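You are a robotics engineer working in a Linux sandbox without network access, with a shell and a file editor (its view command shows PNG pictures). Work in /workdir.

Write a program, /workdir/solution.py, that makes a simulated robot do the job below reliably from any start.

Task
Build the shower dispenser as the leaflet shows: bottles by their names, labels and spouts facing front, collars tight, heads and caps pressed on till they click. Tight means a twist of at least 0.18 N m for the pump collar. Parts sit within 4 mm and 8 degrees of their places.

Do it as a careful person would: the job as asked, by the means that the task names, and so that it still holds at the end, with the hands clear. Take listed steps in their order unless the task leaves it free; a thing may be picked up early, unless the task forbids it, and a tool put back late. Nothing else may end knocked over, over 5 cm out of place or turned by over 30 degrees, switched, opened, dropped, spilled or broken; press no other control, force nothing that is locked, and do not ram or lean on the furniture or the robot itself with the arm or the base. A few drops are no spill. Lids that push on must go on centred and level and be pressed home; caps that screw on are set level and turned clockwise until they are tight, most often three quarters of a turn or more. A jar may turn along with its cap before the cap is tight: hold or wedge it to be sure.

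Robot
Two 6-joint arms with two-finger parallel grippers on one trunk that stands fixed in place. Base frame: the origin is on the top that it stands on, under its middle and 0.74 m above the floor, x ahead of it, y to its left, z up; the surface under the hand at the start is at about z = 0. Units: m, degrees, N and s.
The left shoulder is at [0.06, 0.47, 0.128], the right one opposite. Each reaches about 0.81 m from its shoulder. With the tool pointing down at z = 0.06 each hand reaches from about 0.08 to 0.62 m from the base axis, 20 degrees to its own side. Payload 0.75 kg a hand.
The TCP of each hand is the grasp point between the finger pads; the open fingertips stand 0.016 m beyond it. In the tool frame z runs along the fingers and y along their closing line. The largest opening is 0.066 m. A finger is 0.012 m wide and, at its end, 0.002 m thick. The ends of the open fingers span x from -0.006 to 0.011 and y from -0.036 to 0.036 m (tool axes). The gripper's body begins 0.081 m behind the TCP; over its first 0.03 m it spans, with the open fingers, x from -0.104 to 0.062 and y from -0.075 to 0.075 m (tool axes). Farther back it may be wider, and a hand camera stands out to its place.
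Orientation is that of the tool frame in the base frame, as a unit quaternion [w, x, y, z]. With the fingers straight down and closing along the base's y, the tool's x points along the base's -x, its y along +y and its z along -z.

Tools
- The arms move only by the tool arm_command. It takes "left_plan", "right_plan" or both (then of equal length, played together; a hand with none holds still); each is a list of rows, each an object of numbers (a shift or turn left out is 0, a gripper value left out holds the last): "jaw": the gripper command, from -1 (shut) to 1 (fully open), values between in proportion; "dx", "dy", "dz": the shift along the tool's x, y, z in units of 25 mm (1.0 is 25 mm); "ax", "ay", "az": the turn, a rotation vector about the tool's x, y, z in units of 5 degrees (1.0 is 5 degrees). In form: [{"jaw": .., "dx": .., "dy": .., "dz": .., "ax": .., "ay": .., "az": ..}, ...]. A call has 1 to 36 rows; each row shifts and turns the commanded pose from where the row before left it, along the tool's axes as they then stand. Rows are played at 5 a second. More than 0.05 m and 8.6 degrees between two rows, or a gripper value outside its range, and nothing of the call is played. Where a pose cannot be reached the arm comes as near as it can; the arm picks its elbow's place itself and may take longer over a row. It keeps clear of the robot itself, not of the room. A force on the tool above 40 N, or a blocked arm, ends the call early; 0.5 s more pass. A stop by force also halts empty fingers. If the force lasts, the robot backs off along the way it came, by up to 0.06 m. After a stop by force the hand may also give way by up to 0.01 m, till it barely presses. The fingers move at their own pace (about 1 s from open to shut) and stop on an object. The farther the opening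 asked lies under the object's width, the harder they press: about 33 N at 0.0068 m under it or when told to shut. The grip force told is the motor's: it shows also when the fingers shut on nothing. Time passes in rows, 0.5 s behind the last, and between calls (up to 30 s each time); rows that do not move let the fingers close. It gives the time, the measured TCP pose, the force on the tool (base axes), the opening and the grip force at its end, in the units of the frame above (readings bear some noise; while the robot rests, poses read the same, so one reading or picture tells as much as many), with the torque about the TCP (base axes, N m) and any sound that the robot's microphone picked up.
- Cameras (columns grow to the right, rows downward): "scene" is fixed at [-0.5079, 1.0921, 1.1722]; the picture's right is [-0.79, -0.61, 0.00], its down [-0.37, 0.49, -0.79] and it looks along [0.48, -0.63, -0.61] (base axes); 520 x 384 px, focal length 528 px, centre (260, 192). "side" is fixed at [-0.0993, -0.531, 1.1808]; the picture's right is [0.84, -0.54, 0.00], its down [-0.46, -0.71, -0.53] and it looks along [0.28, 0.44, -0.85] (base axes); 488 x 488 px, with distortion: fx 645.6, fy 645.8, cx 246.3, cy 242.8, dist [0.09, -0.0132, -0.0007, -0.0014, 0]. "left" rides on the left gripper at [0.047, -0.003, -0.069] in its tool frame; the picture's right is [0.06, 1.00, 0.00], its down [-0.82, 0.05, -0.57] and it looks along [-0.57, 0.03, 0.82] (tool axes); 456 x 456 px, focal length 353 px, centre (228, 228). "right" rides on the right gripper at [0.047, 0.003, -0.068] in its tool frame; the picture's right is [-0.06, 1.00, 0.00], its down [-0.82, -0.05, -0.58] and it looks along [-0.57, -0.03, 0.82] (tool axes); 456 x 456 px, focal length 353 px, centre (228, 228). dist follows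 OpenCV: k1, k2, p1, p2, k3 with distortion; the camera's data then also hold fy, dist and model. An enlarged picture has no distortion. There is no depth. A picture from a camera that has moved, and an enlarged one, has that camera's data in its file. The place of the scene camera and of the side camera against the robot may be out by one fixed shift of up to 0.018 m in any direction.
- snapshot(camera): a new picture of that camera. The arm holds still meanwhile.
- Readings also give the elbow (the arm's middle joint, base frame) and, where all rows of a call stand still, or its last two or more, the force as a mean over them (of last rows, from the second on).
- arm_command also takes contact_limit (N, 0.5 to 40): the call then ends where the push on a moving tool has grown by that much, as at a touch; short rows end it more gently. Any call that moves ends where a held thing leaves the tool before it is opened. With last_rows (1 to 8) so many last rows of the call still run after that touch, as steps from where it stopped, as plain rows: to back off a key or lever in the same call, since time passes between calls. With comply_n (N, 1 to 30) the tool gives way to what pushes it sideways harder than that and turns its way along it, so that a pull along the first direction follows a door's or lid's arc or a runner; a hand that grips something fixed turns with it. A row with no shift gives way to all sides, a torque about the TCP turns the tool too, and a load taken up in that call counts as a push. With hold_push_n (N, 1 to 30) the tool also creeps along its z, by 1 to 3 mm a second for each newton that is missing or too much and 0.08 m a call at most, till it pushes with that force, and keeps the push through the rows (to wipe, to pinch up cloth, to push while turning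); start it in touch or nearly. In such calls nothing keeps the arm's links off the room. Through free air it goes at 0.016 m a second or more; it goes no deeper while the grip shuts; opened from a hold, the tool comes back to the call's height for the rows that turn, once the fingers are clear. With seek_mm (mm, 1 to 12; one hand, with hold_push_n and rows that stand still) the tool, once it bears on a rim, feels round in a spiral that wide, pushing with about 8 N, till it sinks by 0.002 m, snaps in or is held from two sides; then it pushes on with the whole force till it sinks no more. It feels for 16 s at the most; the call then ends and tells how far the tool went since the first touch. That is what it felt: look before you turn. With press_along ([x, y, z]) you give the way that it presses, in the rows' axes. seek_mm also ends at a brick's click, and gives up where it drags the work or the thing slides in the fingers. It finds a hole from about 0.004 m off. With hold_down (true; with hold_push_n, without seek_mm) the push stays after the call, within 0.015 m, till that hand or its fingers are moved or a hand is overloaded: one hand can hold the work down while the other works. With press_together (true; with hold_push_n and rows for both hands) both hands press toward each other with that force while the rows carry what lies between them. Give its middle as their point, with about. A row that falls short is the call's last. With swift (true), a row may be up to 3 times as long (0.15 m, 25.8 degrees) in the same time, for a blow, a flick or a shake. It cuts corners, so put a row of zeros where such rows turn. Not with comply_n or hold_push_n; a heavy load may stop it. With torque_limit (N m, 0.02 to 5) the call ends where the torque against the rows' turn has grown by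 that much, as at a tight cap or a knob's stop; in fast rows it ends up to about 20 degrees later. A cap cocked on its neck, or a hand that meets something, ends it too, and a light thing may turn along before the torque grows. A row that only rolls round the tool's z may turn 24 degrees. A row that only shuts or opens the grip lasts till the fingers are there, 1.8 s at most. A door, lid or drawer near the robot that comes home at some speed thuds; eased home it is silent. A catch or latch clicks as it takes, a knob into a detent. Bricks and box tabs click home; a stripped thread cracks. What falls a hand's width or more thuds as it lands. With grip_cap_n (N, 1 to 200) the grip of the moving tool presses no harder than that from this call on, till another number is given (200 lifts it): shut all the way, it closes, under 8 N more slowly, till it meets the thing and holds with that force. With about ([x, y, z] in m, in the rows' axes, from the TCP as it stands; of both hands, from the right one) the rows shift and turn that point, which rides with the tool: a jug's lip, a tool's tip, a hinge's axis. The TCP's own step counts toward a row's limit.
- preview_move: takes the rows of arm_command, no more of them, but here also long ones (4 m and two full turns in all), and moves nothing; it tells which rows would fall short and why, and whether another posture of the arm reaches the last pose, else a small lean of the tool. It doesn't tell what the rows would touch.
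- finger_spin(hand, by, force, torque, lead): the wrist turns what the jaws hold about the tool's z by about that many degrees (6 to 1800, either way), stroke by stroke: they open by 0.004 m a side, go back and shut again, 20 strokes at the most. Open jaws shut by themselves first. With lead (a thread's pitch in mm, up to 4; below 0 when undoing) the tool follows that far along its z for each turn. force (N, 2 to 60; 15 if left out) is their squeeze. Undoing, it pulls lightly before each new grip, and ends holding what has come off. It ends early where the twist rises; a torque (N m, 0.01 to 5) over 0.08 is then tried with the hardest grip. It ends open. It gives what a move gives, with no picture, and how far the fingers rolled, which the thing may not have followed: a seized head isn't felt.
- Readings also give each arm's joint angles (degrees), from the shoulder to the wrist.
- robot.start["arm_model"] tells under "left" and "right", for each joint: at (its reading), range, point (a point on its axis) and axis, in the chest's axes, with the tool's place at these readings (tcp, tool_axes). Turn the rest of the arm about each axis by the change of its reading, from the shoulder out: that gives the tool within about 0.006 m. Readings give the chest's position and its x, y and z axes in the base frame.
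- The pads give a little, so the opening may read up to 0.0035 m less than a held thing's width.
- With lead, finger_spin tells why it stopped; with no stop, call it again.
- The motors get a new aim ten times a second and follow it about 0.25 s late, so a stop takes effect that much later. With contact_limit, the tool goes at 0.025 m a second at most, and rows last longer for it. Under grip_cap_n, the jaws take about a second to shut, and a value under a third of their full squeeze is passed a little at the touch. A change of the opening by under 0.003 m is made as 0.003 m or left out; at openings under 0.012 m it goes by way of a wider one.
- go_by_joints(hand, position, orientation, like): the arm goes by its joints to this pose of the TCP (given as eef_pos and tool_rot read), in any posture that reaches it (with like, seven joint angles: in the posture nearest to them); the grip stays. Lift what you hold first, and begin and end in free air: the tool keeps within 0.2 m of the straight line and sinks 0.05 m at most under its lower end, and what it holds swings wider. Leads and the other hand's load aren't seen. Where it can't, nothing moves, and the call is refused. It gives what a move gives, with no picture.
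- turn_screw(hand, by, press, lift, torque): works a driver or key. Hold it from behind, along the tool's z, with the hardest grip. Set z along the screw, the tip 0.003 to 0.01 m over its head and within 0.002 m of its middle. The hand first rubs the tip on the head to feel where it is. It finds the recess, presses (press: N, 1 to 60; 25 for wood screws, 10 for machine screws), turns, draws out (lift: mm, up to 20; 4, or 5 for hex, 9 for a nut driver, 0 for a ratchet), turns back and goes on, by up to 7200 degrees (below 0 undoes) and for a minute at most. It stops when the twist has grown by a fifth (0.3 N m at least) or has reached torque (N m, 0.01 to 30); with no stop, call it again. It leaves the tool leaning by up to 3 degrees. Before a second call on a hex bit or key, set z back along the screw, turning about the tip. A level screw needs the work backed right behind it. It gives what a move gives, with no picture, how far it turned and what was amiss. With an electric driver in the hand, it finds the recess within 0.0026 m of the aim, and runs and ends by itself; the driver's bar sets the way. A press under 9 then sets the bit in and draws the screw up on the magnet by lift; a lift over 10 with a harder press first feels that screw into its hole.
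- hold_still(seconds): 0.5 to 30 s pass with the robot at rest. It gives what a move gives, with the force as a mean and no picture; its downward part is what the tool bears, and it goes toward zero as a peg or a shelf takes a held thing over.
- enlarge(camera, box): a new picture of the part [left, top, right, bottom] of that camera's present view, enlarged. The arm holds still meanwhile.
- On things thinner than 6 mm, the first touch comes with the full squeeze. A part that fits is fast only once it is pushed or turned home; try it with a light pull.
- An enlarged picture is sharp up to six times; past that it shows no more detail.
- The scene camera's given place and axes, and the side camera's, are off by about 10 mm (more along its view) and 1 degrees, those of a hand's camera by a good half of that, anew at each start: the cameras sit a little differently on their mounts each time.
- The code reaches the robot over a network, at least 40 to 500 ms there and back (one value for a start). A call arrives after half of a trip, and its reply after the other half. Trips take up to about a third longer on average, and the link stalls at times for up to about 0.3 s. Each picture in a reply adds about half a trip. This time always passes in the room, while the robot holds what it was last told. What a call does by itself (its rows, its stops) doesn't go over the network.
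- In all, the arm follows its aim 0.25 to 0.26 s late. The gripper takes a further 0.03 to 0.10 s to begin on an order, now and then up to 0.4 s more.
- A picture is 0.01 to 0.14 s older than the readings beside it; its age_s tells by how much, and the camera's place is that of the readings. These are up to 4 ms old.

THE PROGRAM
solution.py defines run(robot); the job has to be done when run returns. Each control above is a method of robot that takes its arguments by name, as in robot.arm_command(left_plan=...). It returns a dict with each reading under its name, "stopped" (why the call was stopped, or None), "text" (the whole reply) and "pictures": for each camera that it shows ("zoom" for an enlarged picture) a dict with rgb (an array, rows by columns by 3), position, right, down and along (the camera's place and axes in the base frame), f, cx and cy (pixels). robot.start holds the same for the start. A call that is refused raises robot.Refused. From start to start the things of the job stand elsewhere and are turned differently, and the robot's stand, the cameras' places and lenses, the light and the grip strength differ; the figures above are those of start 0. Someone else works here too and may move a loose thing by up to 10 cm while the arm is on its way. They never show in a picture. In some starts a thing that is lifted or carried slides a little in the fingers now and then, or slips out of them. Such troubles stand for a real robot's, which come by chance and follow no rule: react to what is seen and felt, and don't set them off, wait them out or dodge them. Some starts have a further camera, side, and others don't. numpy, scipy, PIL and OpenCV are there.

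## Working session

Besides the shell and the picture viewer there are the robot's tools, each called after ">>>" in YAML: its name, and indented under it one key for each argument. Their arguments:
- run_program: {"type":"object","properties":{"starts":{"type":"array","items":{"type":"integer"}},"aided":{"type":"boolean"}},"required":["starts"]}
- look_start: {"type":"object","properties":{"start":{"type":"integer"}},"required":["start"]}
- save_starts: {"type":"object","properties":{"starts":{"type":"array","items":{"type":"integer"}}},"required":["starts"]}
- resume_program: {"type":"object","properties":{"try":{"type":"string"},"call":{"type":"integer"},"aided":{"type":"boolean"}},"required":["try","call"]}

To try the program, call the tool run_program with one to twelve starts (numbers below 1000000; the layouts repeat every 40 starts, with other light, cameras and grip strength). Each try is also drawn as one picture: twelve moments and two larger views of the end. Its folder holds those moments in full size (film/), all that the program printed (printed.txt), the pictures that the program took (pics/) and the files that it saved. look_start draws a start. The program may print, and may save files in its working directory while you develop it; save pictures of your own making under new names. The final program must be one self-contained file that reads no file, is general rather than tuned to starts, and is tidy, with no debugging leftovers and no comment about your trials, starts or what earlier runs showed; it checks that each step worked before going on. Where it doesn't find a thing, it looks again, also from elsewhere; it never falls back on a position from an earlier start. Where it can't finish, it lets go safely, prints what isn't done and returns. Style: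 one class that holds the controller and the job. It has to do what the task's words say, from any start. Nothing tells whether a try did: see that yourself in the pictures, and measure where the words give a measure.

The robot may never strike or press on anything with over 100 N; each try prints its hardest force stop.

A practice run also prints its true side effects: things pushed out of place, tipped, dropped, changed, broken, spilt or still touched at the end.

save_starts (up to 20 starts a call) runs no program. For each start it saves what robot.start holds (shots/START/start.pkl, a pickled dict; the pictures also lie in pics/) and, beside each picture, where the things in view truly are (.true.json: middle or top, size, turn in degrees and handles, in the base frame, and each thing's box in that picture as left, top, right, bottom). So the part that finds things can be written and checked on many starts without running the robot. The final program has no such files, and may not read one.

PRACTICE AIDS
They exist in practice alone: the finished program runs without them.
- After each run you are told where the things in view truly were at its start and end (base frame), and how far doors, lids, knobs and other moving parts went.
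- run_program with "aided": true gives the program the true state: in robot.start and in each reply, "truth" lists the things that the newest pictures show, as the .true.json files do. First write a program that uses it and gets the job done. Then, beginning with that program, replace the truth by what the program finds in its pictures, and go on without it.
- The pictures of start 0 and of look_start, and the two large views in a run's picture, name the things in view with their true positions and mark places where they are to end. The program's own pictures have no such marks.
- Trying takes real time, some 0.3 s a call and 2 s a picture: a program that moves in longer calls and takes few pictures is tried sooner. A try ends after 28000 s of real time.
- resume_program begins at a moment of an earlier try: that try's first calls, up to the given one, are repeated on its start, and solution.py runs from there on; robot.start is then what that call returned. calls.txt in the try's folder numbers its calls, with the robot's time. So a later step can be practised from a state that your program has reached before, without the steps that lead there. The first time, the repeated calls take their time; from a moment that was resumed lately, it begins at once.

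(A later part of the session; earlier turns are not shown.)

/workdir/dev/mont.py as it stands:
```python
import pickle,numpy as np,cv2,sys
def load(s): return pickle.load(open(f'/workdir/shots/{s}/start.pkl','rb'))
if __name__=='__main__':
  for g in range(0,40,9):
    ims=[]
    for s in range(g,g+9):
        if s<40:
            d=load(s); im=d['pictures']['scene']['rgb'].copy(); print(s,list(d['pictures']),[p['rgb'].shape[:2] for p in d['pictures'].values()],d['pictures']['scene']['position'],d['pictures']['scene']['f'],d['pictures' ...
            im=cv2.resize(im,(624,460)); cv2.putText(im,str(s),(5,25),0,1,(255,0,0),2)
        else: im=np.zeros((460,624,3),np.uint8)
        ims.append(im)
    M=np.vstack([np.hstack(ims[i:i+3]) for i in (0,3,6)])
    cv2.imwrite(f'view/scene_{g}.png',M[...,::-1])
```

```bash
cd /workdir; cut -c1-700 runs/005_start1/printed.txt
```

```text
/workdir/runs/005_start1 True 3.13.15 (main, Aug  5 2026, 12:25:43) [GCC 15.3.0]
time: 0.8
left_eef_pos: [0.3973, 0.4712, 0.3044]
left_tool_rot: [-0.006, 0.0, 1.0, 0.002]
left_ft_force: [0.5, 0.6, 0.0]
left_mean force: [0.63, 0.56, 0.6]
left_ft_torque: [-0.02, 0.03, -0.01]
left_gripper_width: 0.066
left_gripper_force: 0.1
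left_joint angles: [-0.1, -2.0, 0.0, 77.7, -0.2, 105.0, -0.2]
left_elbow: [0.109, 0.4701, 0.43]
right_eef_pos: [0.3058, -0.3496, 0.3098]
right_tool_rot: [-0.004, 0.001, 1.0, -0.003]
right_ft_force: [0.8, 1.9, 2.3]
right_mean force: [1.15, 1.01, 1.3]
right_ft_torque: [-0.08, 0.06, -0.05]
right_gripper_width: 0.066
right_gripper_force: 0.0
right_joint angles: [26.1, -13.9, 0.0, 89.3, 0.0, 105.3, 26.2]
right_elbow: [0.0468, -0.4759, 0.434]
left joints allow a turn about the tool's z of: [170.0, -170.0]
chest position: [0.0001, -0.0, 0.1281]
chest axes: [[1.0, 0.0, 0.0], [0.0, 1.0, 0.0], [0.0, 0.0, 1.0]]
['stopped', 'text', 'time', 'left_eef_pos', 'left_tool_rot', 'left_ft_force', 'left_mean force', 'left_ft_torque', 'left_gripper_width', 'left_gripper_force', 'left_joint angles', 'left_elbow', 'right_eef_pos', 'right_tool_rot', 'right_ft_force', 'right_mean force', 'right_ft_torque', 'right_gripper_width', 'right_gripper_force', 'right_joint angles', 'right_elbow', "left joints allow a turn about the tool's z of", 'chest position', 'chest axes', 'truth', 'pictures']
t 0.8 [0.3973, 0.4712, 0.3044] [-0.006, 0.0, 1.0, 0.002] [0.5, 0.6, 0.0] [-0.02, 0.03, -0.01] 0.066 0.1 [-0.1, -2.0, 0.0, 77.7, -0.2, 105.0, -0.2] None []
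0.40505361557006836
t 1.6 [0.3973, 0.4712, 0.3044] [-0.006, 0.0, 1.0, 0.002] [1.2, 0.2, -0.1] [-0.04, 0.03, -0.01] 0.066 0.0 [-0.1, -2.0, 0.0, 77.7, -0.2, 105.0, -0.2] None []
t 2.4 [0.3973, 0.4712, 0.3044] [-0.006, 0.0, 1.0, 0.002] [0.4, 0.5, 0.7] [-0.01, 0.0, -0.01] 0.066 0.0 [-0.1, -2.0, 0.0, 77.7, -0.2, 105.0, -0.2] None []
y -100
t 3.8 [0.3949, 0.3725, 0.3044] [-0.003, 0.0, 1.0, 0.002] [-7.5, 2.6, -6.2] [-0.01, -0.2, -0.01] 0.066 0.1 [16.3, 0.1, 0.0, 75.2, 0.0, 105.1, 16.2] None []
0.6810951232910156
t 4.6 [0.3949, 0.3714, 0.3051] [-0.003, 0.001, 1.0, 0.002] [-8.1, 2.3, -6.5] [-0.03, -0.21, -0.03] 0.066 0.1 [16.4, 0.2, 0.0, 75.0, 0.0, 105.2, 16.3] None []
t 7.2 [0.3952, 0.3712, 0.3056] [-0.002, 0.001, 1.0, 0.001] [-5.2, 2.7, -5.2] [-0.02, -0.2, 0.01] 0.066 0.0 [16.4, 0.2, 0.0, 74.9, 0.0, 105.2, 16.3] None []
dx 1mm steps
t 8.0 [0.3951, 0.3711, 0.3053] [-0.002, 0.001, 1.0, 0.001] [0.2, -0.1, 0.4] [0.01, -0.04, -0.02] 0.066 0.2 [16.5, 0.2, 0.0, 74.9, 0.0, 105.2, 16.4] None []
t 8.8 [0.3951, 0.3711, 0.3052] [-0.003, 0.001, 1.0, 0.001] [0.9, 0.3, -0.3] [0.04, -0.01, -0.03] 0.066 0.0 [16.5, 0.2, 0.0, 74.9, 0.0, 105.2, 16.4] None []
t 9.6 [0.3949, 0.3707, 0.305] [-0.003, 0.001, 1.0, 0.001] [4.4, -1.4, 5.0] [0.03, 0.03, -0.03] 0.066 0.0 [16.6, 0.2, 0.0, 74.9, 0.0, 105.3, 16.4] None []
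t 10.4 [0.3948, 0.3706, 0.3049] [-0.003, 0.001, 1.0, 0.002] [3.9, -0.6, 4.3] [0.03, -0.06, 0.02] 0.066 0.0 [16.6, 0.2, 0.0, 74.9, 0.0, 105.3, 16.4] None []
t 11.3 [0.394, 0.3707, 0.3031] [-0.006, 0.001, 1.0, 0.003] [6.8, -1.1, 4.7] [0.0, -0.01, -0.03] 0.066 0.1 [16.6, 0.2, 0.0, 75.3, 0.0, 105.3, 16.5] None []
t 12.1 [0.3939, 0.3698, 0.3032] [-0.006, 0.001, 1.0, 0.003] [6.6, -1.1, 5.3] [0.01, -0.02, -0.01] 0.066 0.0 [16.7, 0.2, 0.0, 75.3, 0.0, 105.3, 16.6] None []
t 12.9 [0.3937, 0.3699, 0.3029] [-0.007, 0.001, 1.0, 0.003] [2.5, -0.6, 1.6] [0.04, -0.03, -0.02] 0.066 0.0 [16.7, 0.2, 0.0, 75.4, 0.0, 105.3, 16.6] None []
t 13.8 [0.3937, 0.3699, 0.3028] [-0.007, 0.001, 1.0, 0.003] [-1.8, 0.5, -0.8] [0.03, -0.03, 0.01] 0.066 0.1 [16.7, 0.2, 0.0, 75.4, 0.0, 105.3, 16.6] None []
t 14.6 [0.3937, 0.37, 0.3029] [-0.007, 0.001, 1.0, 0.003] [-2.7, 0.9, -2.7] [0.0, -0.07, 0.03] 0.066 0.1 [16.7, 0.2, 0.0, 75.4, 0.0, 105.3, 16.6] None []
t 15.4 [0.394, 0.3702, 0.3033] [-0.006, 0.001, 1.0, 0.002] [-7.5, 0.9, -7.3] [-0.02, -0.13, 0.04] 0.066 0.1 [16.6, 0.2, 0.0, 75.3, 0.0, 105.3, 16.5] None []
t 16.2 [0.3941, 0.3705, 0.3038] [-0.004, 0.001, 1.0, 0.002] [-6.4, 1.5, -7.1] [-0.01, -0.25, 0.02] 0.066 0.0 [16.6, 0.2, 0.0, 75.2, 0.0, 105.3, 16.5] None []
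t 17.0 [0.3947, 0.3707, 0.305] [-0.003, 0.001, 1.0, 0.001] [-7.9, 1.8, -7.1] [-0.06, -0.24, 0.04] 0.066 0.0 [16.6, 0.2, 0.0, 74.9, 0.0, 105.3, 16.4] None []
t 17.8 [0.3961, 0.3707, 0.3052] [-0.003, 0.001, 1.0, 0.001] [-8.3, 1.9, -6.5] [-0.07, -0.27, 0.01] 0.066 0.1 [16.5, 0.5, 0.0, 74.6, 0.0, 105.3, 16.3] None []
t 18.6 [0.3967, 0.3706, 0.3052] [-0.003, 0.001, 1.0, 0.001] [-7.3, 2.2, -6.9] [0.01, -0.17, 0.02] 0.066 0.1 [16.5, 0.6, 0.0, 74.4, 0.0, 105.4, 16.3] None []
t 19.4 [0.3968, 0.3706, 0.3054] [-0.003, 0.001, 1.0, 0.001] [-4.6, 0.2, -3.7] [-0.08, -0.2, 0.02] 0.066 0.1 [16.5, 0.6, 0.0, 74.4, 0.0, 105.4, 16.3] None []
t 20.2 [0.3968, 0.3706, 0.3055] [-0.003, 0.001, 1.0, 0.001] [-0.9, 0.9, -0.6] [-0.04, -0.19, 0.0] 0.066 0.1 [16.5, 0.6, 0.0, 74.3, 0.0, 105.4, 16.4] None []
dy 1mm steps
t 21.0 [0.3968, 0.3706, 0.3055] [-0.003, 0.001, 1.0, 0.001] [-0.9, 0.6, -0.5] [-0.02, -0.14, 0.02] 0.066 0.0 [16.5, 0.6, 0.0, 74.3, 0.0, 105.4, 16.4] None []
t 21.8 [0.3971, 0.3716, 0.3054] [-0.003, 0.001, 1.0, 0.001] [0.6, -0.8, -0.5] [-0.02, -0.15, 0.01] 0.066 0.0 [16.3, 0.6, 0.0, 74.3, 0.0, 105.4, 16.2] None []
t 22.6 [0.3972, 0.3722, 0.3054] [-0.003, 0.001, 1.0, 0.001] [2.9, -2.1, 3.3] [0.01, 0.05, 0.02] 0.066 0.0 [16.2, 0.6, 0.0, 74.3, 0.0, 105.4, 16.1] None []
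t 23.4 [0.3976, 0.3734, 0.3053] [-0.003, 0.001, 1.0, 0.001] [2.7, 0.0, 3.0] [-0.02, -0.08, 0.02] 0.066 0.0 [16.0, 0.6, 0.0, 74.4, 0.0, 105.4, 15.8] None []
t 24.2 [0.3978, 0.3743, 0.3051] [-0.003, 0.001, 1.0, 0.001] [0.1, -0.4, -0.5] [-0.04, -0.08, 0.01] 0.066 0.0 [15.9, 0.6, 0.0, 74.4, 0.0, 105.4, 15.7] None []
t 25.1 [0.3981, 0.3751, 0.3053] [-0.003, 0.001, 1.0, 0.001] [3.0, -1.3, 2.1] [0.02, -0.02, 0.01] 0.066 0.1 [15.7, 0.6, 0.0, 74.4, 0.0, 105.4, 15.5] None []
t 25.9 [0.398, 0.3752, 0.3052] [-0.003, 0.001, 1.0, 0.001] [2.8, -1.1, 3.0] [0.08, -0.02, 0.01] 0.066 0.1 [15.7, 0.6, 0.0, 74.4, 0.0, 105.4, 15.5] None []
t 26.7 [0.398, 0.3751, 0.3051] [-0.003, 0.001, 1.0, 0.001] [0.1, 0.7, -2.0] [-0.05, -0.18, -0.03] 0.066 0.1 [15.7, 0.6, 0.0, 74.4, 0.0, 105.5, 15.5] None []
t 27.5 [0.3977, 0.3747, 0.3051] [-0.004, 0.001, 1.0, 0.001] [4.0, -0.4, 4.1] [0.05, 0.04, -0.02] 0.066 0.1 [15.8, 0.6, 0.0, 74.4, 0.0, 105.5, 15.6] None []
t 28.3 [0.3972, 0.3734, 0.3049] [-0.004, 0.001, 1.0, 0.002] [0.9, 0.4, 1.2] [-0.01, -0.01, 0.0] 0.066 0.0 [16.0, 0.6, 0.0, 74.5, 0.0, 105.5, 15.9] None []
t 29.1 [0.3971, 0.3724, 0.3049] [-0.004, 0.001, 1.0, 0.002] [1.6, 0.2, 2.2] [0.02, 0.05, 0.0] 0.066 0.0 [16.2, 0.6, 0.0, 74.5, 0.0, 105.5, 16.1] None []
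t 29.9 [0.3965, 0.3707, 0.3047] [-0.004, 0.001, 1.0, 0.002] [-3.0, 1.6, -2.4] [0.01, -0.19, 0.0] 0.066 0.1 [16.4, 0.6, 0.0, 74.5, 0.0, 105.5, 16.3] None []
t 30.7 [0.3965, 0.3707, 0.3048] [-0.004, 0.001, 1.0, 0.002] [-2.4, 1.0, -2.3] [-0.06, -0.14, -0.01] 0.066 0.0 [16.5, 0.6, 0.0, 74.5, 0.0, 105.5, 16.3] None []
t 31.5 [0.3961, 0.3693, 0.3048] [-0.004, 0.001, 1.0, 0.002] [-1.3, 1.0, -0.9] [0.03, -0.01, -0.01] 0.066 0.1 [16.7, 0.6, 0.0, 74.5, 0.0, 105.5, 16.5] None []
t 32.3 [0.3961, 0.3691, 0.3048] [-0.004, 0.001, 1.0, 0.002] [-2.1, -0.4, -0.7] [0.01, 0.0, 0.01] 0.066 0.1 [16.7, 0.6, 0.0, 74.4, 0.0, 105.5, 16.6] None []
t 33.1 [0.3961, 0.3692, 0.3049] [-0.004, 0.001, 1.0, 0.002] [-3.1, 0.2, -4.5] [-0.01, -0.17, 0.03] 0.066 0.0 [16.7, 0.6, 0.0, 74.4, 0.0, 105.5, 16.6] None []
dz 1mm steps
t 33.9 [0.3961, 0.3692, 0.3049] [-0.004, 0.001, 1.0, 0.002] [1.5, -1.1, 3.1] [0.07, 0.21, 0.01] 0.066 0.1 [16.7, 0.6, 0.0, 74.4, 0.0, 105.5, 16.6] None []
t 34.7 [0.3965, 0.3692, 0.3045] [-0.003, 0.001, 1.0, 0.001] [3.4, -2.2, 5.2] [0.07, 0.21, 0.02] 0.066 0.1 [16.7, 0.7, 0.0, 74.5, 0.0, 105.3, 16.6] None []
t 35.5 [0.3966, 0.3692, 0.3043] [-0.003, 0.001, 1.0, 0.001] [3.8, -2.0, 5.6] [0.1, 0.25, 0.05] 0.066 0.0 [16.7, 0.7, 0.0, 74.5, 0.0, 105.3, 16.5] None []
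t 36.4 [0.3971, 0.3697, 0.302] [-0.004, 0.001, 1.0, 0.002] [3.8, -2.0, 5.2] [0.04, 0.18, 0.02] 0.066 0.0 [16.6, 0.7, 0.0, 75.0, 0.0, 105.0, 16.4] None []
t 37.1 [0.3971, 0.3697, 0.3018] [-0.004, 0.001, 1.0, 0.002] [3.3, -1.7, 5.1] [0.09, 0.22, 0.01] 0.066 0.0 [16.6, 0.7, 0.0, 75.0, 0.0, 105.0, 16.5] None []
t 38.0 [0.3975, 0.3695, 0.3006] [-0.005, 0.001, 1.0, 0.002] [4.2, -2.0, 5.7] [0.07, 0.24, 0.01] 0.066 0.1 [16.6, 0.7, 0.0, 75.3, 0.0, 104.7, 16.5] None []
t 38.8 [0.3974, 0.3696, 0.3004] [-0.005, 0.001, 1.0, 0.002] [1.6, -0.5, 1.8] [0.04, 0.15, 0.0] 0.066 0.1 [16.6, 0.7, 0.0, 75.3, 0.0, 104.7, 16.5] None []
t 39.6 [0.3974, 0.3696, 0.3004] [-0.005, 0.001, 1.0, 0.002] [-0.3, -0.7, -1.5] [0.01, -0.05, 0.03] 0.066 0.1 [16.6, 0.7, 0.0, 75.3, 0.0, 104.7, 16.4] None []
t 40.4 [0.3974, 0.3696, 0.3004] [-0.005, 0.001, 1.0, 0.002] [-3.4, 0.0, -4.4] [-0.09, -0.26, 0.02] 0.066 0.0 [16.6, 0.6, 0.0, 75.3, 0.0, 104.7, 16.4] None []
t 41.2 [0.3974, 0.3696, 0.3006] [-0.005, 0.001, 1.0, 0.002] [-3.2, 1.1, -3.0] [-0.05, -0.23, -0.02] 0.066 0.1 [16.6, 0.7, 0.0, 75.3, 0.0, 104.7, 16.4] None []
t 42.0 [0.3962, 0.3699, 0.3009] [-0.007, 0.001, 1.0, 0.002] [-5.8, 2.1, -6.3] [-0.06, -0.25, 0.04] 0.066 0.1 [16.6, 0.6, 0.0, 75.3, 0.0, 104.9, 16.4] None []
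t 42.8 [0.3961, 0.37, 0.3019] [-0.007, 0.001, 1.0, 0.002] [-5.5, 1.2, -5.9] [-0.08, -0.22, 0.04] 0.066 0.1 [16.6, 0.6, 0.0, 75.0, 0.0, 105.2, 16.4] None []
t 43.6 [0.3961, 0.3702, 0.3037] [-0.005, 0.001, 1.0, 0.002] [-5.4, 2.0, -7.2] [-0.05, -0.24, 0.02] 0.066 0.0 [16.6, 0.6, 0.0, 74.7, 0.0, 105.4, 16.4] None []
t 44.4 [0.3958, 0.3701, 0.3047] [-0.006, 0.001, 1.0, 0.002] [-5.8, 1.3, -6.5] [-0.02, -0.23, 0.01] 0.066 0.1 [16.5, 0.6, 0.0, 74.5, 0.0, 105.6, 16.4] None []
t 45.2 [0.3959, 0.3701, 0.3049] [-0.005, 0.001, 1.0, 0.002] [-4.2, 0.7, -3.2] [-0.01, -0.01, 0.0] 0.066 0.0 [16.5, 0.7, 0.0, 74.4, 0.0, 105.6, 16.4] None []
t 46.0 [0.3959, 0.3701, 0.3049] [-0.005, 0.001, 1.0, 0.002] [-0.5, 0.0, -0.5] [0.02, 0.14, 0.03] 0.066 0.0 [16.5, 0.7, 0.0, 74.4, 0.0, 105.6, 16.4] None []
az
t 46.9 [0.396, 0.37, 0.3049] [-0.005, 0.003, 1.0, 0.002] [1.7, -0.2, 3.0] [0.09, 0.24, 0.01] 0.066 0.1 [16.5, 0.7, 0.0, 74.4, 0.0, 105.6, 16.2] None []
t 47.8 [0.3961, 0.3702, 0.3049] [-0.005, 0.005, 1.0, 0.002] [-5.9, 1.2, -4.1] [-0.12, -0.19, -0.02] 0.066 0.1 [16.5, 0.7, 0.0, 74.4, -0.1, 105.6, 15.9] None []
t 48.6 [0.3962, 0.3702, 0.305] [-0.005, 0.013, 1.0, 0.002] [-0.4, -0.4, 0.7] [0.09, 0.18, 0.03] 0.066 0.1 [16.5, 0.7, 0.0, 74.4, 0.0, 105.6, 14.9] None []
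t 49.4 [0.3963, 0.3702, 0.3049] [-0.004, 0.015, 1.0, 0.003] [-4.5, 2.1, -4.1] [-0.15, -0.15, 0.0] 0.066 0.0 [16.6, 0.7, 0.0, 74.4, -0.1, 105.6, 14.8] None []
t 50.2 [0.3963, 0.3702, 0.305] [-0.004, 0.023, 1.0, 0.003] [0.4, -0.3, 0.2] [0.06, 0.17, 0.03] 0.066 0.1 [16.6, 0.7, 0.0, 74.4, -0.1, 105.6, 13.9] None []
t 51.0 [0.3965, 0.3701, 0.305] [-0.004, 0.02, 1.0, 0.002] [-0.5, 0.2, 0.7] [0.11, 0.23, 0.01] 0.066 0.1 [16.6, 0.7, 0.0, 74.4, -0.1, 105.6, 14.2] None []
t 51.8 [0.3966, 0.3704, 0.305] [-0.004, 0.016, 1.0, 0.003] [-5.3, 1.4, -5.1] [-0.1, -0.19, -0.02] 0.066 0.1 [16.6, 0.7, 0.0, 74.4, -0.2, 105.6, 14.6] None []
t 52.6 [0.3966, 0.3704, 0.3051] [-0.004, 0.013, 1.0, 0.003] [0.2, -0.3, 1.1] [0.09, 0.2, -0.03] 0.066 0.0 [16.6, 0.7, 0.0, 74.3, -0.2, 105.6, 15.0] None []
t 53.4 [0.3967, 0.3703, 0.3051] [-0.004, 0.009, 1.0, 0.003] [-0.8, 0.0, 0.1] [0.11, 0.2, -0.01] 0.066 0.1 [16.6, 0.7, 0.0, 74.3, -0.1, 105.6, 15.5] None []
t 54.2 [0.3967, 0.3702, 0.3051] [-0.004, 0.001, 1.0, 0.002] [0.4, 0.1, 2.1] [0.08, 0.2, -0.04] 0.066 0.1 [16.6, 0.7, 0.0, 74.3, -0.2, 105.6, 16.4] None []
0.381483793258667 taken ['stopped', 'text', 'taken', 'truth', 'pictures'] [{'name': 'lock bar', 'centre': [0.198, 0.236, 0.004], 'size': [0.248, 0.04, 0.008], 'yaw': -102.0, 'tilt': 0, 'foot_top_z': [0.0, 0.008]}, {'name': 'drip grid', 'centre': [0.051, 0.223, 0.007], 'size': [0.19, 0.026, 0.014], 'yaw': -77.0, 'tilt': 0, 'foot_top_z': [0.0, 0.014]}, {'name': 'shampoo dispenser bottle', 'centre': [0.304, 0.199, 0.056], 'size': [0.046, 0.046, 0.112], 'yaw': 89.0, 'tilt': 0, 'foot_top_z': [0.0, 0.112]}, {'name': 'soap pump', 'centre': [0.38, -0.314, 0.074], 'size': [0.023, 0.023, 0.126], 'yaw': -87.0, 'tilt': 0, 'foot_top_z': [0.011, 0.137]}, {'name': 'conditioner dispenser bottle', 'centre': 
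{'stopped': None, 'text': 'left hand would fall short: row 1, 2 (row 1: joint 5 at its end (1 is at the shoulder); short by 0.268 m and 0.0 degrees; no clear posture reaches the last pose from here)', 'left hand would fall short': 'row 1, 2 (row 1: joint 5 at its end (1 is at the shoulder); short by 0.268 m and 0.0 degrees; no clear posture reaches the last pose from here)', 'truth': [{'name': 'lock bar', 'centre': [0.198, 0.236, 0.004], 'size': [0.248, 0.04, 0.008], 'yaw': -102.0, 'tilt': 0, 'foot_top_z': [0.0, 0.008]}, {'name': 'drip grid', 'centre': [0.051, 0.223, 0.007], 'size': [0.19, 0.026, 0.014], 'yaw': -77.0, 'tilt': 0, 'foot_top_z': [0.0, 0.014]}, {'name': 'shampoo dispenser bottle
t 75.0 [0.397, 0.3701, 0.3042] [-0.004, 0.001, 1.0, 0.002] [-0.5, 1.0, -0.2] [0.07, 0.07, -0.02] 0.066 0.1 [16.6, 0.7, 0.0, 74.5, -0.1, 105.3, 16.4] None []
11.555938005447388
```

```bash
cd /workdir; cat > dev/top.py <<'E'
import pickle,numpy as np,cv2,sys
from mont import load
def project(p,X):
    d=X-p['position']; x=d@p['right']/(d@p['along']); y=d@p['down']/(d@p['along'])
    if 'dist' in p:
        k=p['dist']; r2=x*x+y*y
        if p['model']=='radial':
            g=1+k[0]*r2+k[1]*r2*r2+k[4]*r2**3
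            x,y=x*g+2*k[2]*x*y+k[3]*(r2+2*x*x),y*g+k[2]*(r2+2*y*y)+2*k[3]*x*y
    return np.stack([x*p['f']+p['cx'],y*p.get('fy',p['f'])+p['cy']],-1)
def top(p,z=0.0,res=0.0025):
    xs=np.arange(0.7,-0.15,-res); ys=np.arange(0.65,-0.55,-res)
    X=np.stack([*np.meshgrid(xs,ys,indexing='ij'),np.full((len(xs),len(ys)),z)],-1)
    uv=project(p,X).astype(np.float32)
    return cv2.remap(p['rgb'],uv[...,0],uv[...,1],cv2.INTER_LINEAR)
if __name__=='__main__':
  for g in (0,20):
    ims=[]
    for s in range(g,g+20):
        p=load(s)['pictures']['side']; im=top(p); cv2.putText(im,str(s),(5,25),0,1,(255,0,0),2)
        if s%5==0: print(s,p['position'],p['f'],p.get('model'),p.get('dist'))
        for sh in (.47,-.47): cv2.circle(im,(int((0.65-sh)/.0025),int((0.7-.06)/.0025)),int(.55/.0025),(255,255,0),1)
        ims.append(im)
    cv2.imwrite(f'/workdir/view/top{g}.png',np.vstack([np.hstack(ims[i:i+4]) for i in range(0,20,4)])[...,::-1])
E
cd dev; python3 top.py
```

```text
0 [-0.0993 -0.531   1.1808] 645.6 radial [ 0.09   -0.0132 -0.0007 -0.0014  0.    ]
5 [-0.3191 -0.817   1.4067] 645.6 radial [ 0.09   -0.0132 -0.0007 -0.0014  0.    ]
10 [0.0054 0.6064 0.8651] 419.0 radial [ 0.09   -0.0132 -0.0007 -0.0014  0.    ]
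15 [-0.1828 -0.6159  1.1566] 645.6 radial [ 0.09   -0.0132 -0.0007 -0.0014  0.    ]
20 [-0.3368  0.6318  1.0333] 645.6 radial [ 0.09   -0.0132 -0.0007 -0.0014  0.    ]
25 [0.5328 0.652  0.6963] 394.9 radial [ 0.09   -0.0132 -0.0007 -0.0014  0.    ]
30 [0.4582 1.1916 0.7954] 645.6 radial [ 0.09   -0.0132 -0.0007 -0.0014  0.    ]
35 [0.4658 0.7657 0.7104] 445.4 radial [ 0.09   -0.0132 -0.0007 -0.0014  0.    ]
```

View /workdir/view/top0.png

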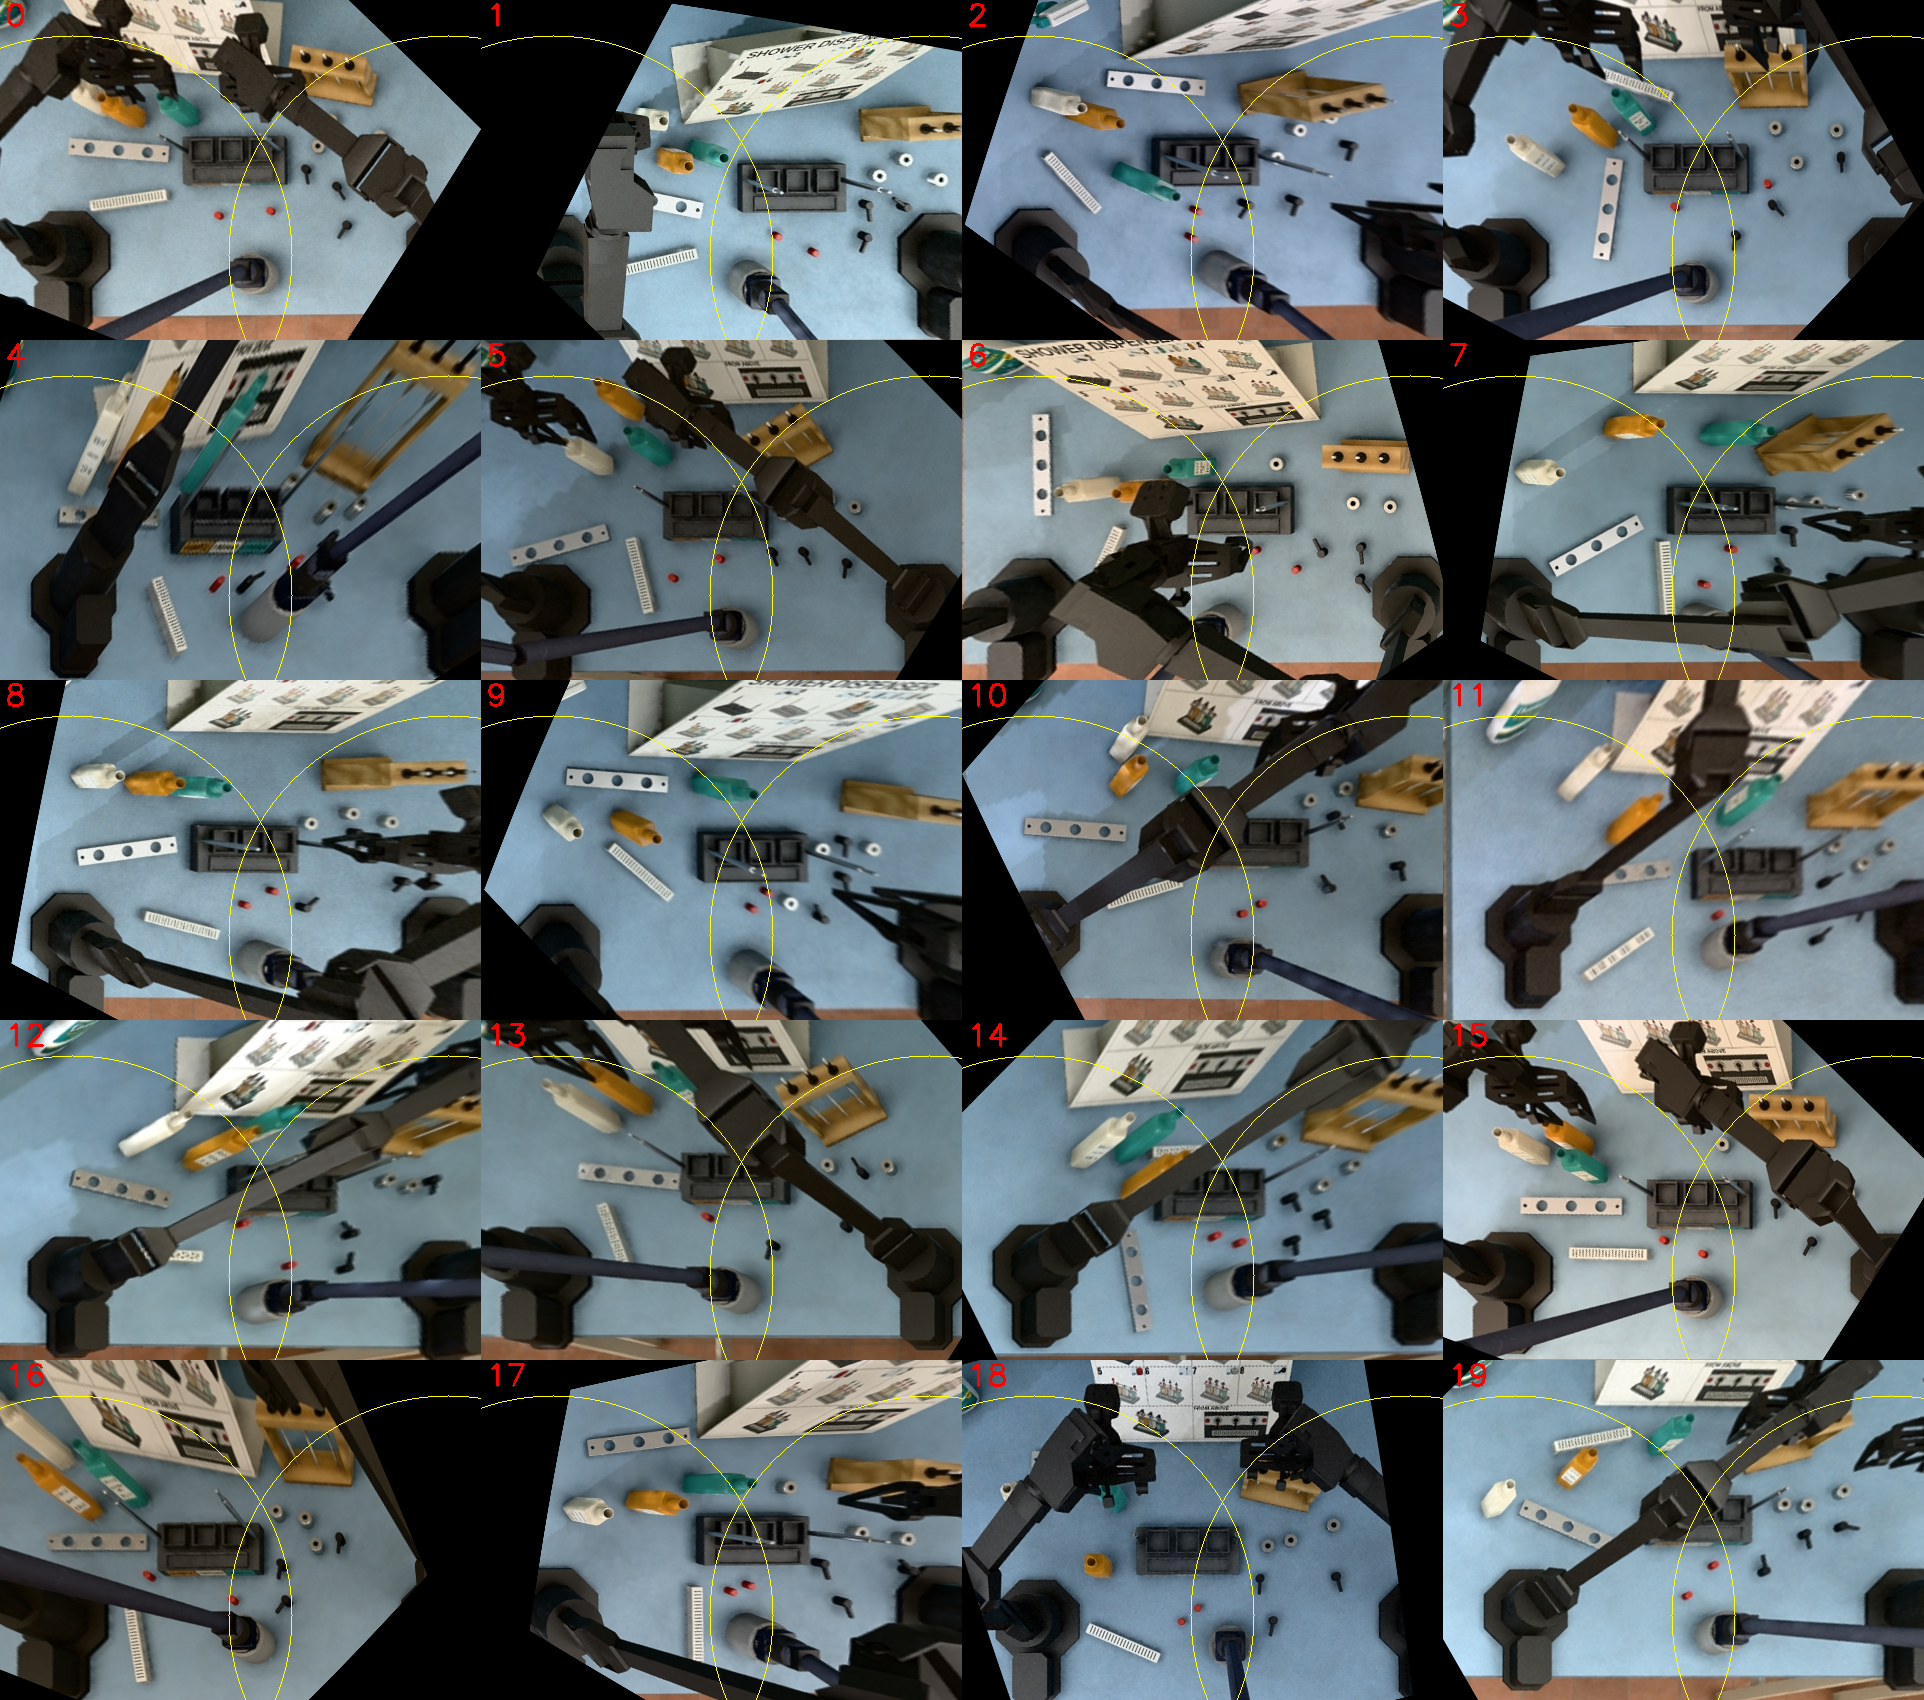

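View /workdir/view/top20.png

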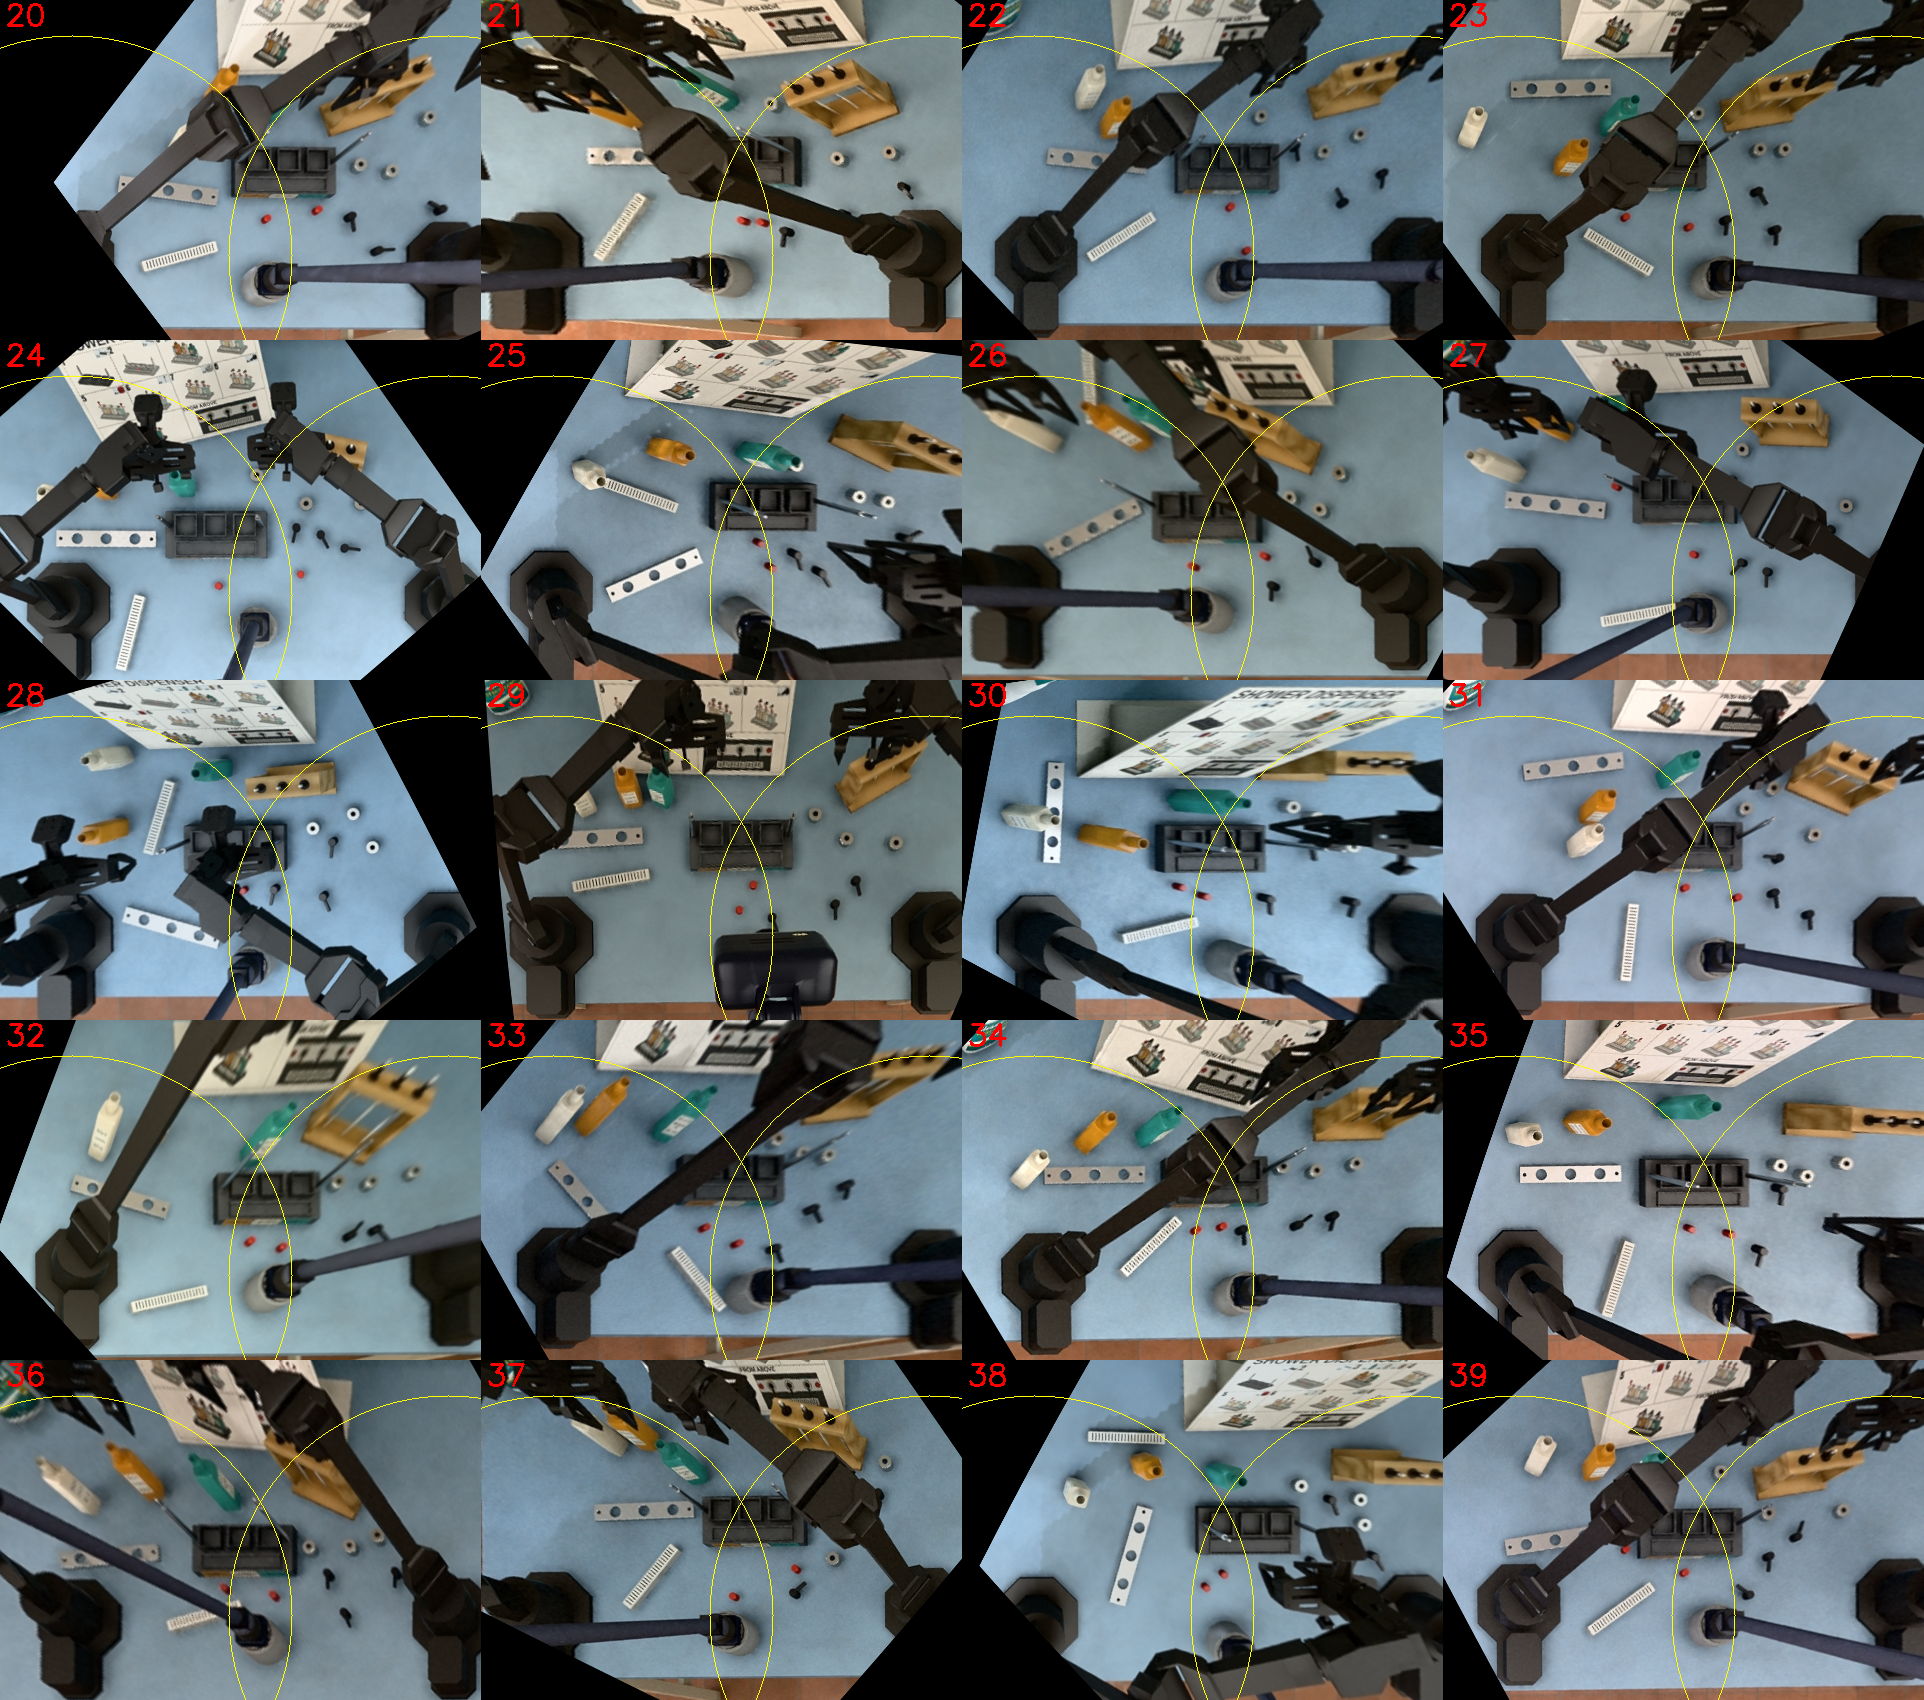

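```bash
cd /workdir; cat > dev/lib0.py <<'E'
import numpy as np, pickle, time
from scipy.spatial.transform import Rotation as Rot
np.set_printoptions(precision=4,suppress=True,linewidth=200)
def Rz(a): a=np.radians(a);c,s=np.cos(a),np.sin(a);return np.array([[c,-s,0],[s,c,0],[0,0,1.]])
def Ry(a): a=np.radians(a);c,s=np.cos(a),np.sin(a);return np.array([[c,0,s],[0,1.,0],[-s,0,c]])
def Rx(a): a=np.radians(a);c,s=np.cos(a),np.sin(a);return np.array([[1.,0,0],[0,c,-s],[0,s,c]])
SH={'left':np.array([.06,.47,.128]),'right':np.array([.06,-.47,.128])}
L1,L2,L3,OFF=.30585,.3,.1997,11.227
def fk(h,q):
    A=Rz(q[0]); e=SH[h]+A@Ry(q[1]+OFF)[:,2]*L1; F=A@Ry(q[1]+q[2]); w=e+F[:,2]*L2
    R=F@Rz(q[3])@Ry(q[4])@Rz(q[5]); return w+R[:,2]*L3,R
def ik(h,p,R):
    w=p-R[:,2]*L3-SH[h]; q0=np.degrees(np.arctan2(w[1],w[0])); r=np.hypot(w[0],w[1]); d=np.linalg.norm(w)
    if d>L1+L2-.002: raise ValueError(f'reach {d}')
    b=np.degrees(np.arccos((d*d-L1*L1-L2*L2)/(2*L1*L2))); a=np.degrees(np.arctan2(r,w[2])-np.arccos((L1*L1+d*d-L2*L2)/(2*L1*d)))
    q1=a-OFF;q2=b+OFF; W=(Rz(q0)@Ry(q1+q2)).T@R
    return np.array([q0,q1,q2,*np.degrees([np.arctan2(W[1,2],W[0,2]),np.arccos(W[2,2]),np.arctan2(W[2,1],-W[2,0])])])
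def ori(yaw=0,lean=0,toward=0):
    return Rz(toward)@Ry(-lean)@Rz(yaw-toward)@Ry(180)
def joints(r,h):
    q=np.array(r[h+'_joint angles'])[[0,1,3,4,5,6]]
    return q*(np.array([-1,1,1,-1,1,-1]) if h=='left' else 1)
def pose(r,h):
    q=r[h+'_tool_rot']; return np.array(r[h+'_eef_pos']),Rot.from_quat([*q[1:],q[0]]).as_matrix()
class Dev:
    def __init__(s,robot):
        s.robot=robot; s.r=robot.start; s.cmd={h:pose(s.r,h) for h in SH}; s.log=[]; s.truth=robot.start.get('truth')
    def rows(s,h,path,jaw=None):
        p,R=s.cmd[h]; out=[]
        for p1,R1 in path:
            d=R.T@(p1-p)/.025; a=np.degrees(Rot.from_matrix(R.T@R1).as_rotvec())/5
            out.append(dict(zip(('dx','dy','dz','ax','ay','az'),map(float,[*d,*a])))); p,R=p1,R1
        if jaw is not None: out[0]['jaw']=float(np.clip(jaw/.033-1,-1,1))
        s.cmd[h]=(p,R); return out
    def path(s,h,p1,R1,step=.03):
        p0,R0=s.cmd[h]; p1=np.array(p1,float); qa,qb=ik(h,p0,R0),ik(h,p1,R1)
        n=max(1,int(np.ceil(np.linalg.norm(p1-p0)/step)))
        while True:
            P=[]
            for t in np.arange(1,n+1)/n:
                p=p0+(p1-p0)*t; z=R0[:,2]*(1-t)+R1[:,2]*t; z/=np.linalg.norm(z)
                q=ik(h,p,np.c_[z,z,z]); q[5]=qa[5]+(qb[5]-qa[5])*t; P.append((p,fk(h,q)[1]))
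            Rs=[R0]+[x[1] for x in P]
            if max(np.degrees(Rot.from_matrix(a.T@b).magnitude()) for a,b in zip(Rs,Rs[1:]))<8.3: return P
            n+=1
    def go(s,h,p,R=None,jaw=None,step=.03,rest=1,**kw):
        R=s.cmd[h][1] if R is None else R
        rows=s.rows(h,s.path(h,p,R,step),jaw)+[{'dz':0.}]*rest
        for i in range(0,len(rows),36):
            s.r=s.robot.arm_command(**{h+'_plan':rows[i:i+36]},**kw)
            if s.r['stopped']: print('STOP',s.r['stopped']); s.cmd[h]=pose(s.r,h); break
        return s.r
    def jaw(s,h,w,**kw):
        s.r=s.robot.arm_command(**{h+'_plan':[{'jaw':float(np.clip(w/.033-1,-1,1))},{'dz':0.}]},**kw); return s.r
    def show(s,h,tag=''):
        r=s.r; p,R=pose(r,h)
        extra={k:v for k,v in r.items() if not k.startswith(('left_','right_','chest')) and k not in('text','time','truth','pictures') and v and 'joints allow' not in k}
        print(tag,'t',r['time'],p,'off',((p-s.cmd[h][0])*1e3).round(1),np.degrees(Rot.from_matrix(R@s.cmd[h][1].T).as_rotvec()).round(1),'F',r[h+'_ft_force'],r[h+'_ft_torque'],'w',r[h+'_gripper_width'],r[h+'_gripper_force'],extra)
    def snap(s,c,tag='',box=None):
        r=s.robot.snapshot(camera=c) if box is None else s.robot.enlarge(camera=c,box=[int(b) for b in box])
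        p=r['pictures'][c if box is None else 'zoom']; s.truth=r.get('truth')
        s.log.append(dict(cam=c,tag=tag,pic=p,truth=s.truth,r={k:v for k,v in s.r.items() if k not in('pictures','truth','text')})); return p
    def save(s): pickle.dump(s.log,open('log.pkl','wb'))
E
cat > solution.py <<'E'
import sys; sys.path.insert(0,'/workdir/dev')
from lib0 import *
def view(h,T,yaw,lean,dist):
    T=np.array(T); az=np.degrees(np.arctan2(*(T-SH[h])[1::-1]))
    R=ori(yaw,lean,az); al=R@np.array([-.45,0,.89])
    return T-al*dist-R@np.array([.047,0,-.069]),R
def run(robot):
    d=Dev(robot); T=[.28,.04,.015]
    d.go('right',[.25,-.35,.25],ori(0))
    for h,sg in (('left',-1),('right',1)):
        for yaw,lean,dist in [(-sg*90,20,.33),(-sg*45,15,.33),(0,0,.3),(0,15,.36),(0,35,.33),(sg*30,0,.3),(sg*60,0,.3),(sg*60,20,.40),(sg*90,0,.3),(sg*90,0,.36),(sg*130,10,.33),(sg*170,15,.33),(sg*220,35,.36)]:
            p,R=view(h,T,yaw,lean,dist)
            try:
                q=ik(h,p,R)
                if abs(q[5])>170 or p[2]<.185: print('skip',p,q); continue
                d.go(h,p,R,rest=2)
            except ValueError as e: print(e); continue
            d.show(h,(yaw,lean,dist)); print('   fk',(fk(h,joints(d.r,h))[0]-pose(d.r,h)[0])*1e3,joints(d.r,h)); d.snap(h,'tray')
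        d.go(h,[.25,-sg*.35,.25],ori(0))
    d.go('left',[.25,.12,.25],ori(-90,30,-90))
    d.go('right',[.25,-.12,.3],ori(90,55,90))
    d.snap('right','hand')
    d.go('left',[.25,.12,.22],ori(0,0,0)); d.snap('right','hand'); d.snap('right','hand',[130,130,330,330])
    d.go('left',[.25,.12,.22],ori(90,0,0)); d.snap('right','hand'); d.snap('right','hand',[130,130,330,330])
    d.go('left',[.15,.22,.1],ori(0,0,0))
    for w in (.066,.045,.02,0):
        d.jaw('left',w); d.show('left'); d.snap('left','fing')
    d.save()
E
```

```text
(no output)
```

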